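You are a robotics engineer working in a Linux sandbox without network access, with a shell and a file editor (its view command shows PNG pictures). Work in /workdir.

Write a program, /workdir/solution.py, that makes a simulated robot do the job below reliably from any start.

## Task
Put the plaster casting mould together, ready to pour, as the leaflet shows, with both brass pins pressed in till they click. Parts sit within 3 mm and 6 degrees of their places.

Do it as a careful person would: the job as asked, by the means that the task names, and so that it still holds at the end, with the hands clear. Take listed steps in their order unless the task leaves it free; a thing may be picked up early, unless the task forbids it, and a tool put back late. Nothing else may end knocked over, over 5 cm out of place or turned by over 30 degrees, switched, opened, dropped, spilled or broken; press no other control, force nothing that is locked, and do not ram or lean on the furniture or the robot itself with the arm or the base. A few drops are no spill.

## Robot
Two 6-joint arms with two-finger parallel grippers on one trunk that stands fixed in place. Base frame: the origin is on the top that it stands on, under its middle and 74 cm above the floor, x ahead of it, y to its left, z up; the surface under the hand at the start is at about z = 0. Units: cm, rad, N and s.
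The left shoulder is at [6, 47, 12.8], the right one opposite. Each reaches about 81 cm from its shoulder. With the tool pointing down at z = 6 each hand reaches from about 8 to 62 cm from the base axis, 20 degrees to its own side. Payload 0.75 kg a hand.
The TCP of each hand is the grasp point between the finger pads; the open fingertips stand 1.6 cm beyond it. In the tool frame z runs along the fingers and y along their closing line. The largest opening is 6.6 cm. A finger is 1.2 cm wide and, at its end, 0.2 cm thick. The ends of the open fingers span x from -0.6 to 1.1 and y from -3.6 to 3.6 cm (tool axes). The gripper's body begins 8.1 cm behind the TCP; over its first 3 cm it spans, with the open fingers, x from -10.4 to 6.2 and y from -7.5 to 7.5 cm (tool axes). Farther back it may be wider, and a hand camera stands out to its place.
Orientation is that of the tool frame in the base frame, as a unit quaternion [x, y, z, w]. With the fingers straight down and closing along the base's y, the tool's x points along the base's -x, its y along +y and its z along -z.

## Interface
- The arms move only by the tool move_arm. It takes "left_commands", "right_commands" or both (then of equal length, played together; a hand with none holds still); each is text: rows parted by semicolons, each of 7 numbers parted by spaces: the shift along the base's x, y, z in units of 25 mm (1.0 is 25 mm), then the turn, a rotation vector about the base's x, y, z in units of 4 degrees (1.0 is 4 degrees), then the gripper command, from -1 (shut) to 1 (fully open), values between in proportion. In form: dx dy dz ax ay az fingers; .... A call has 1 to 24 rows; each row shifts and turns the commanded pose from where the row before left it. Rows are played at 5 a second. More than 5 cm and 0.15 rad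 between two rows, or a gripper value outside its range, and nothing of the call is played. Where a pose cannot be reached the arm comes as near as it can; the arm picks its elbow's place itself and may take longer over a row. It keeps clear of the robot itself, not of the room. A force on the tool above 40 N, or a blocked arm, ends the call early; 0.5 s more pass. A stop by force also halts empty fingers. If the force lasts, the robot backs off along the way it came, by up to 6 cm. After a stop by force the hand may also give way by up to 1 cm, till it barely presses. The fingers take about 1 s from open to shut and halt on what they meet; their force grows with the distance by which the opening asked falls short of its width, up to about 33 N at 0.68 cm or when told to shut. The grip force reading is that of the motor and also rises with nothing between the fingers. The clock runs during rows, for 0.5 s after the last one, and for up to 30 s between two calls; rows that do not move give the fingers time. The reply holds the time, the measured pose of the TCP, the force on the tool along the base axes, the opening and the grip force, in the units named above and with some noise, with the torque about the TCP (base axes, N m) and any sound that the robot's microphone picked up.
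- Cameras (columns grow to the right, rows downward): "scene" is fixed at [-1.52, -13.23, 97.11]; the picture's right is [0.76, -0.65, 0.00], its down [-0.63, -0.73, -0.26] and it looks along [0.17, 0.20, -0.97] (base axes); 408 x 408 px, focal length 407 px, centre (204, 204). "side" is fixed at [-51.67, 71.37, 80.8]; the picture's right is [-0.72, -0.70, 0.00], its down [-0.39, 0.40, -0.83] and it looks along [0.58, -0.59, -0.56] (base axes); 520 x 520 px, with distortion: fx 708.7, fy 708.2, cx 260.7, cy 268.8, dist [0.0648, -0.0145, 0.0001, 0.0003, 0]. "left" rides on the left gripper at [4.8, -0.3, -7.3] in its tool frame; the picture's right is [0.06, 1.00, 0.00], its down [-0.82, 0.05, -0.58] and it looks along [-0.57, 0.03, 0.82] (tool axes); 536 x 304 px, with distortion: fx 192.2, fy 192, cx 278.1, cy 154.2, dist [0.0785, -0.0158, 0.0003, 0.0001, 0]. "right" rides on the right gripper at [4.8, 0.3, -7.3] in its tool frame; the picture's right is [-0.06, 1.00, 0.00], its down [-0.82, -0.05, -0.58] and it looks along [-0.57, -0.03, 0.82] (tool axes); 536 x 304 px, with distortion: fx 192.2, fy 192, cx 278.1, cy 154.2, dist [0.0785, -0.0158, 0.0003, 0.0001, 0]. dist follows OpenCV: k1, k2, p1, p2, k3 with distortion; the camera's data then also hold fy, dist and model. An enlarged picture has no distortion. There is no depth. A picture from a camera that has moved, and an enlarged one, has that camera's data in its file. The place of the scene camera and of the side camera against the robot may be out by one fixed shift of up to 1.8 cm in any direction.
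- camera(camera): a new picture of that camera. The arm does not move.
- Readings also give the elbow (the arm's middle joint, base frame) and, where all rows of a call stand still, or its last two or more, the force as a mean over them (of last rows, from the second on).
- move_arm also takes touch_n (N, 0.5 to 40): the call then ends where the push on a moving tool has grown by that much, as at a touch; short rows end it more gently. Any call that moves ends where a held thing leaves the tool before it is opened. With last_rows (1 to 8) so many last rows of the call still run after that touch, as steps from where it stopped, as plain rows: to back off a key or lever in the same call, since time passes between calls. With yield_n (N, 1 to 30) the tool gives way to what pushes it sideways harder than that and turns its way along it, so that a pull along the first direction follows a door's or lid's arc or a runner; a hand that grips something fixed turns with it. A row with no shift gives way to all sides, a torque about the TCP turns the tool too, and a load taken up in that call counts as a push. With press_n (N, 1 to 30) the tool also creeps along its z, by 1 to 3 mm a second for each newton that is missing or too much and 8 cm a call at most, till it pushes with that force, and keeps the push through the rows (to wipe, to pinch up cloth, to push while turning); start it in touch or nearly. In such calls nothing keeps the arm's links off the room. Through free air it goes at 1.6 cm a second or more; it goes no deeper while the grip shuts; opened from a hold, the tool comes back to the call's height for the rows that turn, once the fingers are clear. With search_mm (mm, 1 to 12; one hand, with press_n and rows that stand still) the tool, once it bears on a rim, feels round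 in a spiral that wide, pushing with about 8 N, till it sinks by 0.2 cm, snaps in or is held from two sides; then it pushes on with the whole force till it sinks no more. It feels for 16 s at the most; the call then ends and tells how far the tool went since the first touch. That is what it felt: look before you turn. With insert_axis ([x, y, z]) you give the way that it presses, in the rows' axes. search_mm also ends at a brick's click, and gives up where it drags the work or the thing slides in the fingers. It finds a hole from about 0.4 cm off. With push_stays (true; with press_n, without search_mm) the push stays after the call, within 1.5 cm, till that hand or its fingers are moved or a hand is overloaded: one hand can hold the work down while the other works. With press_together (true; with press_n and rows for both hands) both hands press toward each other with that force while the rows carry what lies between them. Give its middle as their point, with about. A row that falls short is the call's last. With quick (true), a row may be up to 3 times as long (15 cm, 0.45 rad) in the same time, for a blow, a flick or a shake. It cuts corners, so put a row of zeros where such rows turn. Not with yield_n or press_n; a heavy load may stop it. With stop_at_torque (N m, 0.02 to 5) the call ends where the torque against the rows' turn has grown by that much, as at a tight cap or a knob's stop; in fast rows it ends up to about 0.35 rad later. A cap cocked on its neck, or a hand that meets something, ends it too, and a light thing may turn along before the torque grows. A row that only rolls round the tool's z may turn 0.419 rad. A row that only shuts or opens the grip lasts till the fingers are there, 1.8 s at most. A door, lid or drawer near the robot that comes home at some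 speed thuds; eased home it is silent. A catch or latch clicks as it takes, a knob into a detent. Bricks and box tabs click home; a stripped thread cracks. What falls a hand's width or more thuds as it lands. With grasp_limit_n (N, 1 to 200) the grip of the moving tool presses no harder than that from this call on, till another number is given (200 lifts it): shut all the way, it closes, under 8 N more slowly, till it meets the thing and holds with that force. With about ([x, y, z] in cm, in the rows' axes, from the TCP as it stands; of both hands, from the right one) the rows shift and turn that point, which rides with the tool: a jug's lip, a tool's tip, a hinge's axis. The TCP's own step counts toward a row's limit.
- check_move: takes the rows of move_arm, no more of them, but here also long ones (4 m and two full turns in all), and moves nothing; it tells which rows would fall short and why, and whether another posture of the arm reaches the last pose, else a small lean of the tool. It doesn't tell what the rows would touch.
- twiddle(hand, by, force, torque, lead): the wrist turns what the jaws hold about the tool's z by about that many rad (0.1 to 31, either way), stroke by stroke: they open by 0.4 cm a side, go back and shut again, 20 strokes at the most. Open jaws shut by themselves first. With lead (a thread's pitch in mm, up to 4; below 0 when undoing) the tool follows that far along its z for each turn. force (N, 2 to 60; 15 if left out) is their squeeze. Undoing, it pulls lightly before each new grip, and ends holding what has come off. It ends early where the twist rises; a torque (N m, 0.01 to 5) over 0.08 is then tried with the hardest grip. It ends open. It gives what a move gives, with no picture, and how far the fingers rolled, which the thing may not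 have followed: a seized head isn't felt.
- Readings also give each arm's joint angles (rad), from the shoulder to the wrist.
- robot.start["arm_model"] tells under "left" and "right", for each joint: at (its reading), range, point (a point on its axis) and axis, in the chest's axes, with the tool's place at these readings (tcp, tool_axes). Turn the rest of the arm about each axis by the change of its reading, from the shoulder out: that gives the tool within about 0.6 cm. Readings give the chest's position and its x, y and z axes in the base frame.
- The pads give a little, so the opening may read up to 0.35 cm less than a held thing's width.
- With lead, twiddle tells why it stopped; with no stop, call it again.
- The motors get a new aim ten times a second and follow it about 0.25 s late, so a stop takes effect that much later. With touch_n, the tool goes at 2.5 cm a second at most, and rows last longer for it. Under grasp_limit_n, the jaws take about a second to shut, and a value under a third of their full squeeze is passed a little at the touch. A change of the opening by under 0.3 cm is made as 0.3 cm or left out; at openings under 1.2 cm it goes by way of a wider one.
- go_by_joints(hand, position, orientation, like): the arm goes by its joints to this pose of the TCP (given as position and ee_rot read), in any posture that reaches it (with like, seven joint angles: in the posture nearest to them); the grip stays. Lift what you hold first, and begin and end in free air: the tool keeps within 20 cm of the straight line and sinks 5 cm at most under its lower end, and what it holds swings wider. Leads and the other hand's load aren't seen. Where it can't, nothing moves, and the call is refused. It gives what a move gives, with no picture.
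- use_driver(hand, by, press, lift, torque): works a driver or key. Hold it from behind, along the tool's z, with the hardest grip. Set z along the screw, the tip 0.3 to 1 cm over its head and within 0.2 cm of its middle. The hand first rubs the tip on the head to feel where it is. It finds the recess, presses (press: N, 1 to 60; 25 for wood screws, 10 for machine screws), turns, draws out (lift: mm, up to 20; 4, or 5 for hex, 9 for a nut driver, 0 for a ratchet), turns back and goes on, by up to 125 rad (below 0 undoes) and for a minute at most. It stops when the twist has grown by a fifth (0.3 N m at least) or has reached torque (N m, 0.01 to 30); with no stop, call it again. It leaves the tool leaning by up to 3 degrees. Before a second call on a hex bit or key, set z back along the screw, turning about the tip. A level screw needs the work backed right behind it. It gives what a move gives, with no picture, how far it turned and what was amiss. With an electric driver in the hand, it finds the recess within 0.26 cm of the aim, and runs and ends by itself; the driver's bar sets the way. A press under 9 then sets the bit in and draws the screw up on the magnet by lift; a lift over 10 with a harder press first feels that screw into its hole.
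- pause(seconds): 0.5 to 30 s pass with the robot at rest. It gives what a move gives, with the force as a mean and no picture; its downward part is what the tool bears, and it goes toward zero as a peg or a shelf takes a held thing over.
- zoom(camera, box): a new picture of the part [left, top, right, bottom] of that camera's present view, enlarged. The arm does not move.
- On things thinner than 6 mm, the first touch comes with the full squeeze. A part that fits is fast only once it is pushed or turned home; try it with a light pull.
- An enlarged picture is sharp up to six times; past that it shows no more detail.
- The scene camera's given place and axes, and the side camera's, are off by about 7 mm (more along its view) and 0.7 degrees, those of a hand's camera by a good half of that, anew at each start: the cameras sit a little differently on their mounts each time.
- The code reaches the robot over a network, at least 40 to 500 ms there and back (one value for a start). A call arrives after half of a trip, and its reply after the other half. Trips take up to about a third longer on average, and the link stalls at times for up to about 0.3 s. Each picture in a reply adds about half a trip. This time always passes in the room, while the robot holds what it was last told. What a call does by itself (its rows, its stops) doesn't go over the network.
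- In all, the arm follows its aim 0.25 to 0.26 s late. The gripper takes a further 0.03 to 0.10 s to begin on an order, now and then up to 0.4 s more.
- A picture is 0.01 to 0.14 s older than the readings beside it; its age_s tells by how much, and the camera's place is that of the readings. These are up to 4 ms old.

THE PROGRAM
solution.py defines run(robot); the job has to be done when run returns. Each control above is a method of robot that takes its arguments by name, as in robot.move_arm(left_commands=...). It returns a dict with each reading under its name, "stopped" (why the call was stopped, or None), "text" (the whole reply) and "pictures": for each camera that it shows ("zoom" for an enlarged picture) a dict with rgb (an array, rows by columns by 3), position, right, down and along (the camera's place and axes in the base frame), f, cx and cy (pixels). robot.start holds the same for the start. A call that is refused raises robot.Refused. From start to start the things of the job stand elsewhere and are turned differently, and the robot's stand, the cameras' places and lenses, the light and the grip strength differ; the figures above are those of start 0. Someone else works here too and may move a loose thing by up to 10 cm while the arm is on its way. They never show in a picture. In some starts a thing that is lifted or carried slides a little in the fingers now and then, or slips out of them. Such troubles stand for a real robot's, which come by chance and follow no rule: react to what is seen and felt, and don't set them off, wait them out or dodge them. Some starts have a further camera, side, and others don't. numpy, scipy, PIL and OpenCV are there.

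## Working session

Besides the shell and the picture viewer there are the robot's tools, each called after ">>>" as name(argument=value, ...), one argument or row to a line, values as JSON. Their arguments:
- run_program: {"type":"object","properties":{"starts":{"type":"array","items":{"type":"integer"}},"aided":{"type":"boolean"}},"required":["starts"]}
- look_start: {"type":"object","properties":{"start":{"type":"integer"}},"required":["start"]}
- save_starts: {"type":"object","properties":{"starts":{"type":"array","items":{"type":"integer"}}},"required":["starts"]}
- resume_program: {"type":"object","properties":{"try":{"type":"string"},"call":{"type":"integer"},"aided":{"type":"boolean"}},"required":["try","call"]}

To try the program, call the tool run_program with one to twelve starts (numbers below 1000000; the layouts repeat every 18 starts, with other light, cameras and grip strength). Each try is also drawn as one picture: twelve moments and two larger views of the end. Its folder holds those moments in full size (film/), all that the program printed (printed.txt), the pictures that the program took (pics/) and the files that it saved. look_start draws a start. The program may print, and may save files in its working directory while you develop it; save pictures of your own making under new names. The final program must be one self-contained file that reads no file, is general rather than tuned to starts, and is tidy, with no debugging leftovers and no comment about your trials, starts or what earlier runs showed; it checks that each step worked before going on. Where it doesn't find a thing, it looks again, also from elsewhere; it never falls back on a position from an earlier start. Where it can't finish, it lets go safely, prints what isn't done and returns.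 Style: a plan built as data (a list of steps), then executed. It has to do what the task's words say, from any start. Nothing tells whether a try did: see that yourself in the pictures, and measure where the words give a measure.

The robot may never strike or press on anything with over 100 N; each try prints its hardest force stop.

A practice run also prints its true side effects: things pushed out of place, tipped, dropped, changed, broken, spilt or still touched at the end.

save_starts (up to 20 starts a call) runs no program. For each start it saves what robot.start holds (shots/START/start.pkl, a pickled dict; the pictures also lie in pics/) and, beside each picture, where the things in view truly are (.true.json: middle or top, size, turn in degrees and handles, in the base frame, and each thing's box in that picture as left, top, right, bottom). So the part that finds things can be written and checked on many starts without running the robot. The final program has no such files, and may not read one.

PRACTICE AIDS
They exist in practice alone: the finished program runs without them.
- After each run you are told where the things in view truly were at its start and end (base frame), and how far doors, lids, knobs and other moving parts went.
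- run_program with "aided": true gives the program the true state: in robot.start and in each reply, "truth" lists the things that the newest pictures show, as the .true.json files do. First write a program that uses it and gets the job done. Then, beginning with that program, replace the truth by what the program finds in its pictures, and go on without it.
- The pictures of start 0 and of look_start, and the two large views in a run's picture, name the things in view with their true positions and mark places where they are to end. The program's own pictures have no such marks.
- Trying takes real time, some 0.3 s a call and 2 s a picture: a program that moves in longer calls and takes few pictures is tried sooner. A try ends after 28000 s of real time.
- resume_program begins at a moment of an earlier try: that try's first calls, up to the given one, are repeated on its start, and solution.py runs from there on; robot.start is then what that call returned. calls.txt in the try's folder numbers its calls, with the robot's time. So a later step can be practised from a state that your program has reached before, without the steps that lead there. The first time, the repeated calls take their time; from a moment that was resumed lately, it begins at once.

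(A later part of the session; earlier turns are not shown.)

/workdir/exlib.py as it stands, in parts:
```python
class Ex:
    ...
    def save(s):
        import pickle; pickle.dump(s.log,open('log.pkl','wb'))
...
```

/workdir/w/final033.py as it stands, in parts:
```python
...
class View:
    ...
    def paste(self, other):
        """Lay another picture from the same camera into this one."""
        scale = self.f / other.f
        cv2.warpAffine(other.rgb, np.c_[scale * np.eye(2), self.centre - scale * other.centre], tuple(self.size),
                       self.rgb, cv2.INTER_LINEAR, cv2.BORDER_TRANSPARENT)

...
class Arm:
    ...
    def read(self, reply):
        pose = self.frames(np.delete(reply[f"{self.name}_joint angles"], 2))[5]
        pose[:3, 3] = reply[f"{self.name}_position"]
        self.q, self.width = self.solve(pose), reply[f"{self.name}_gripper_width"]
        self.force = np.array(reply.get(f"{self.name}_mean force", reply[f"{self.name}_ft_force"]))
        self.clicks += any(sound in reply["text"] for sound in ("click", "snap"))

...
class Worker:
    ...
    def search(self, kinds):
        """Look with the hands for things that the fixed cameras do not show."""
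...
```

View /workdir/runs/033_start371/film.png

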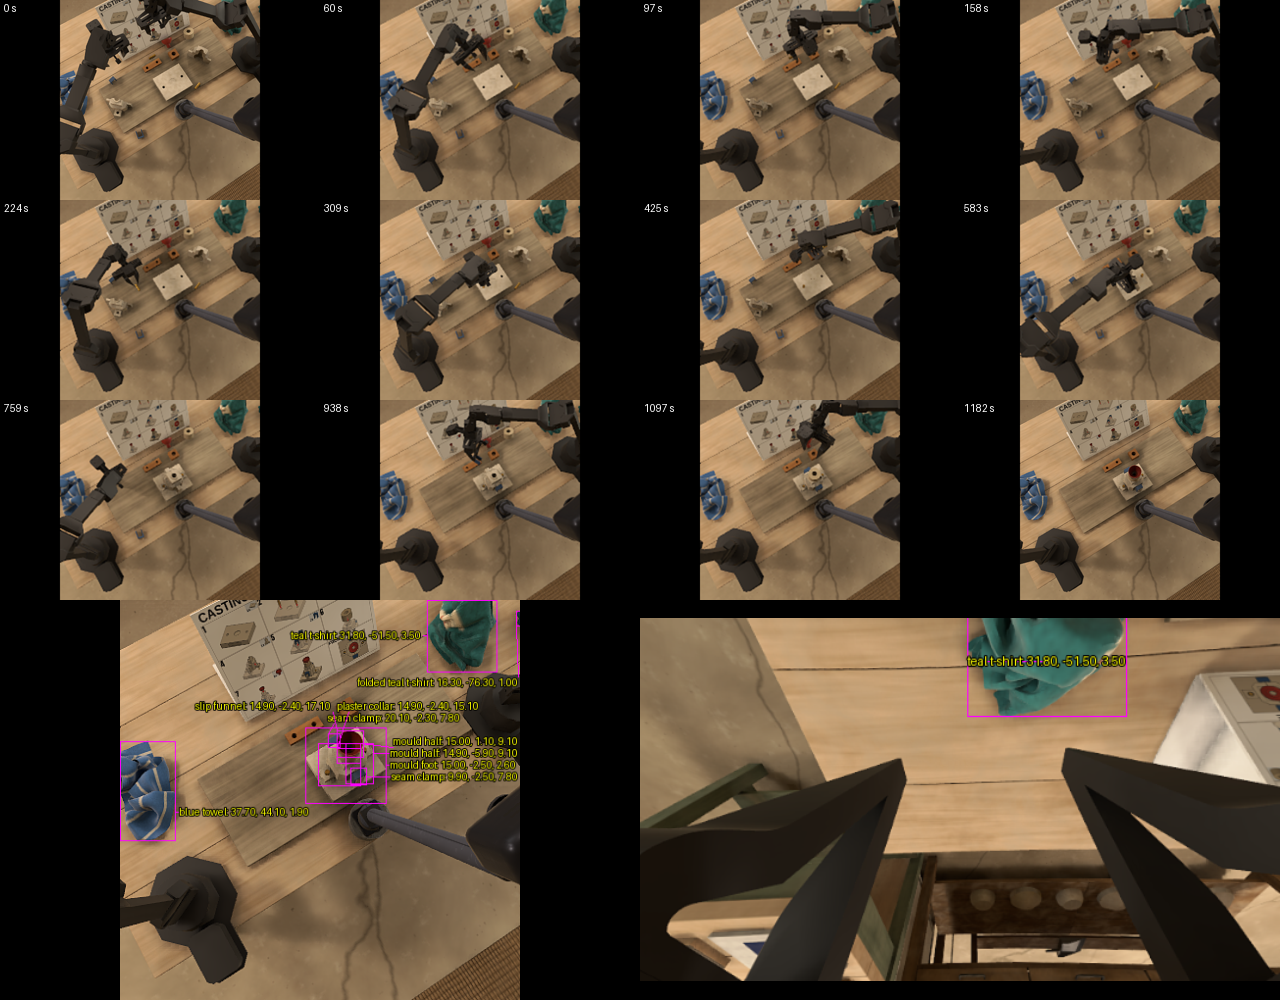

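View /workdir/w/cmp_033_0.png

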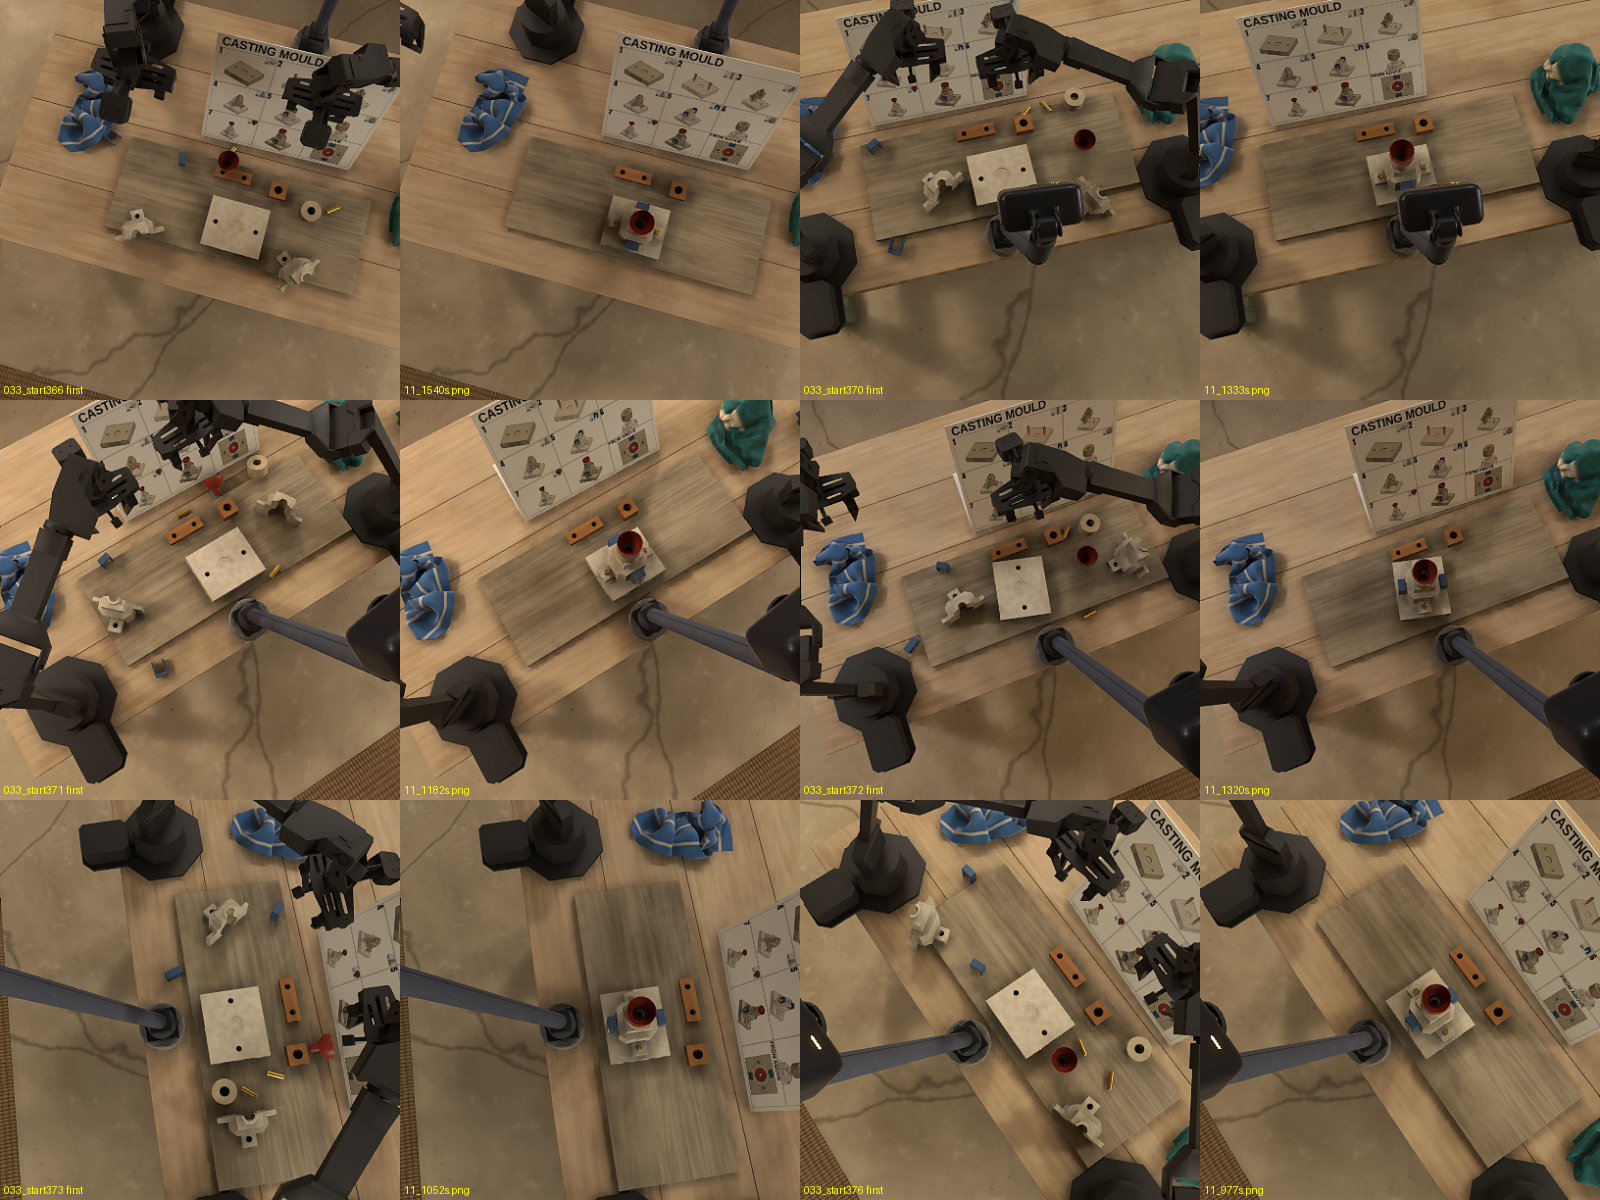

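View /workdir/w/cmp_033_1.png

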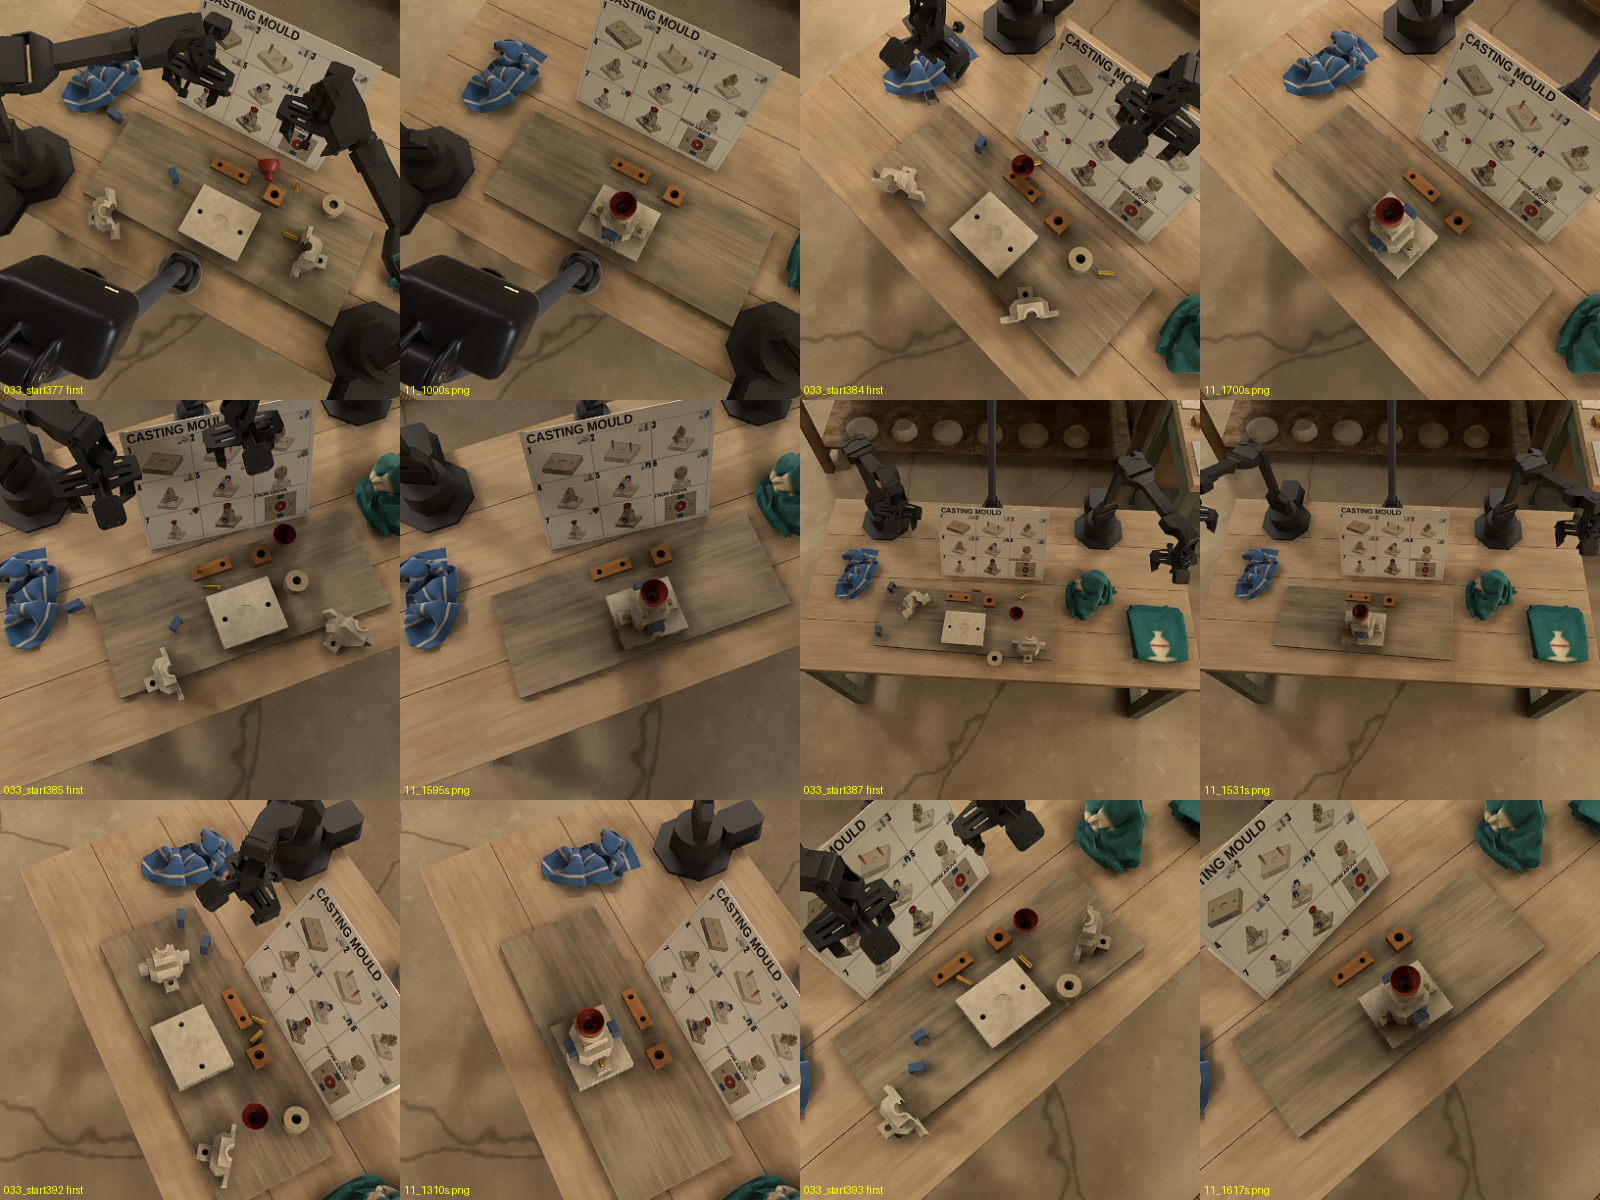

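```bash
cd /workdir; grep -i -c "snap\|click" runs/033_start371/calls.txt; python3 - <<'E'
from PIL import Image, ImageDraw
import glob,re
d='runs/033_start371/pics/'
fs=sorted([f for f in glob.glob(d+'*_right.png')+glob.glob(d+'*_left.png')],key=lambda f:int(re.search(r'pics/(\d+)',f)[1]))
num=lambda f:int(re.search(r'pics/(\d+)',f)[1])
pick=[f for f in fs if 255<num(f)<345][:6]+fs[-6:]
W=Image.new('RGB',(536*3,304*4))
for k,f in enumerate(pick):
    im=Image.open(f).convert('RGB').resize((536,304)); ImageDraw.Draw(im).text((4,4),f.split('/')[-1],fill='yellow'); W.paste(im,(k%3*536,k//3*304))
W.save('w/pins371.png')
E
cmp solution.py w/final033.py && echo same; grep -n -i "start [0-9]\|trial\|debug\|TODO" solution.py; python3 - <<'E'
import ast,re
s=open('/workdir/solution.py').read(); print(len(s.splitlines()),[l for l in s.splitlines() if re.match(r'(import|from) ',l)]); print([l.strip() for l in s.splitlines() if 'print(' in l])
E
```

```text
0
same
832:    def on_trial(self):
2067:        with world.belief.on_trial():
2597 ['import itertools', 'from contextlib import contextmanager', 'from dataclasses import dataclass, field', 'import cv2', 'import numpy as np', 'from scipy.sparse.csgraph import dijkstra', 'from scipy.spatial import ConvexHull', 'from scipy.spatial.transform import Rotation']
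['print(f"Looking afresh, since {trouble}")', 'print(f"The {arm.name} arm stays where it is: {trouble}")', 'print(f"Giving up: {reason}")', 'print(f"Not done: {\', \'.join(left)}" if left else "The mould is together and ready to pour.")']
```

View /workdir/w/pins371.png

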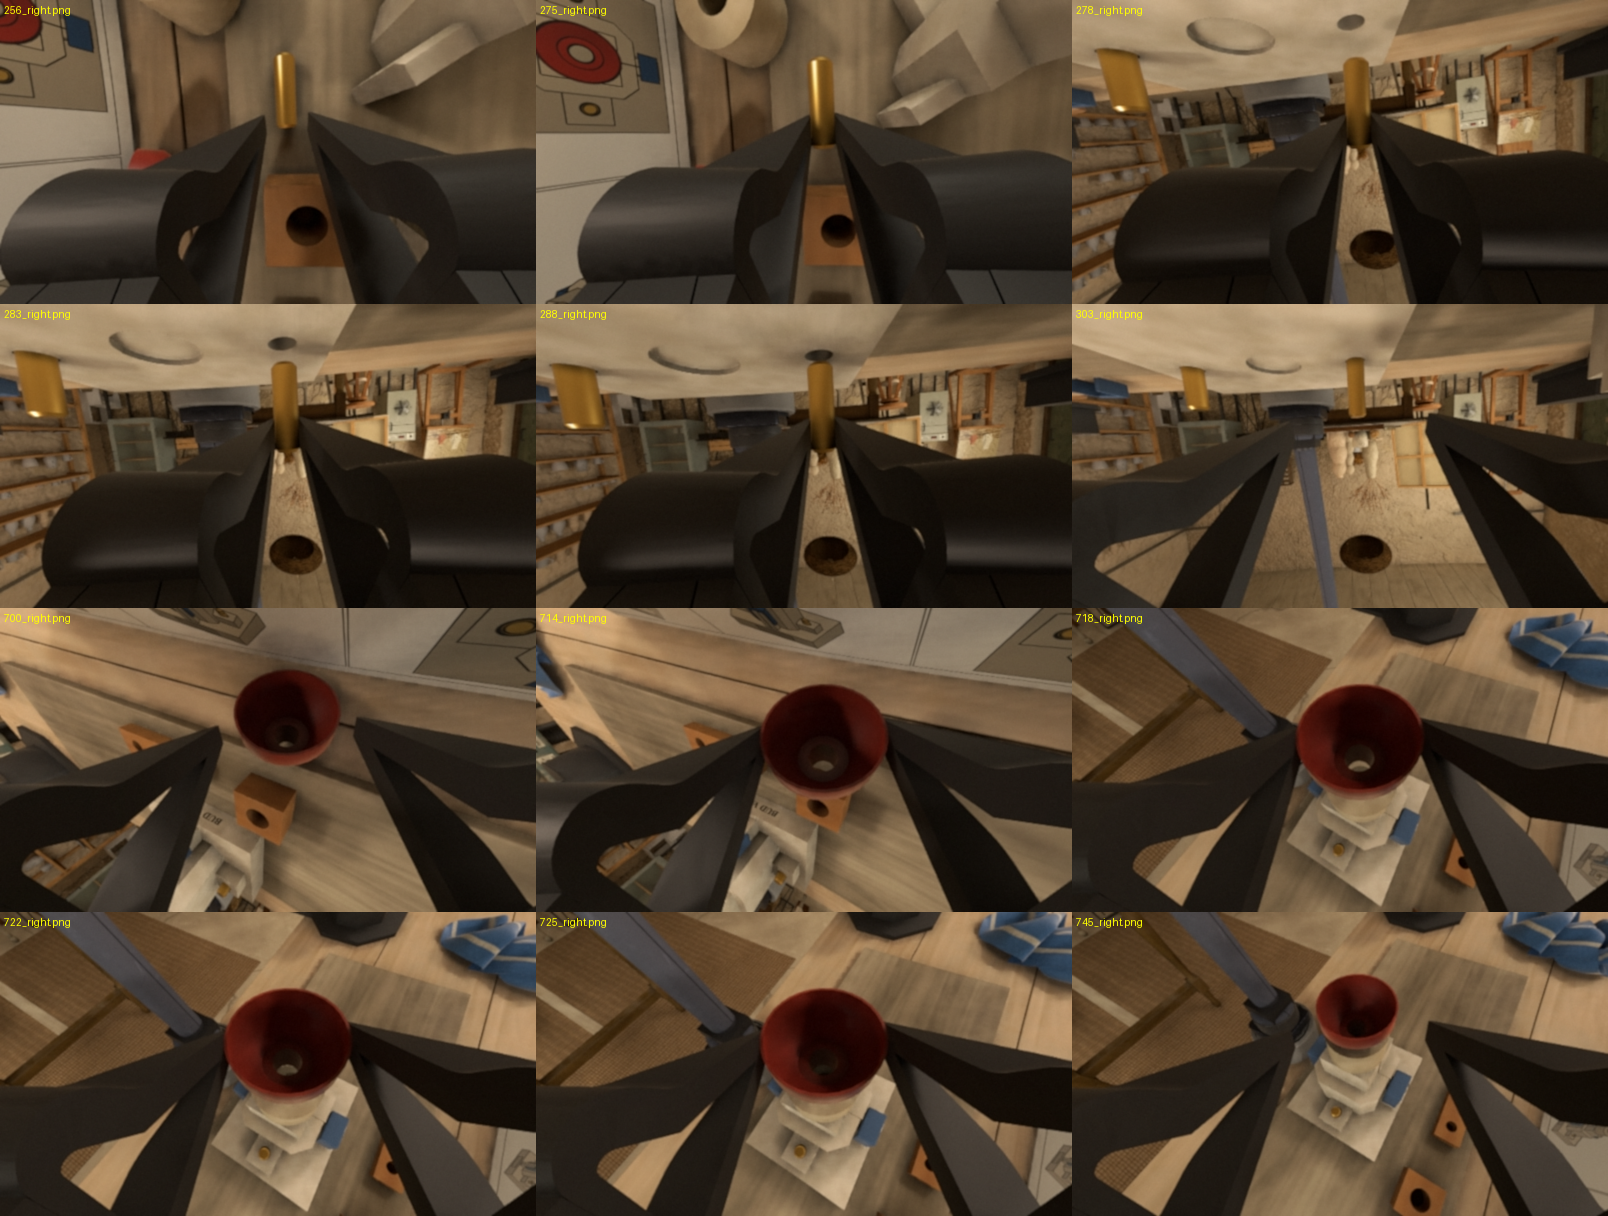

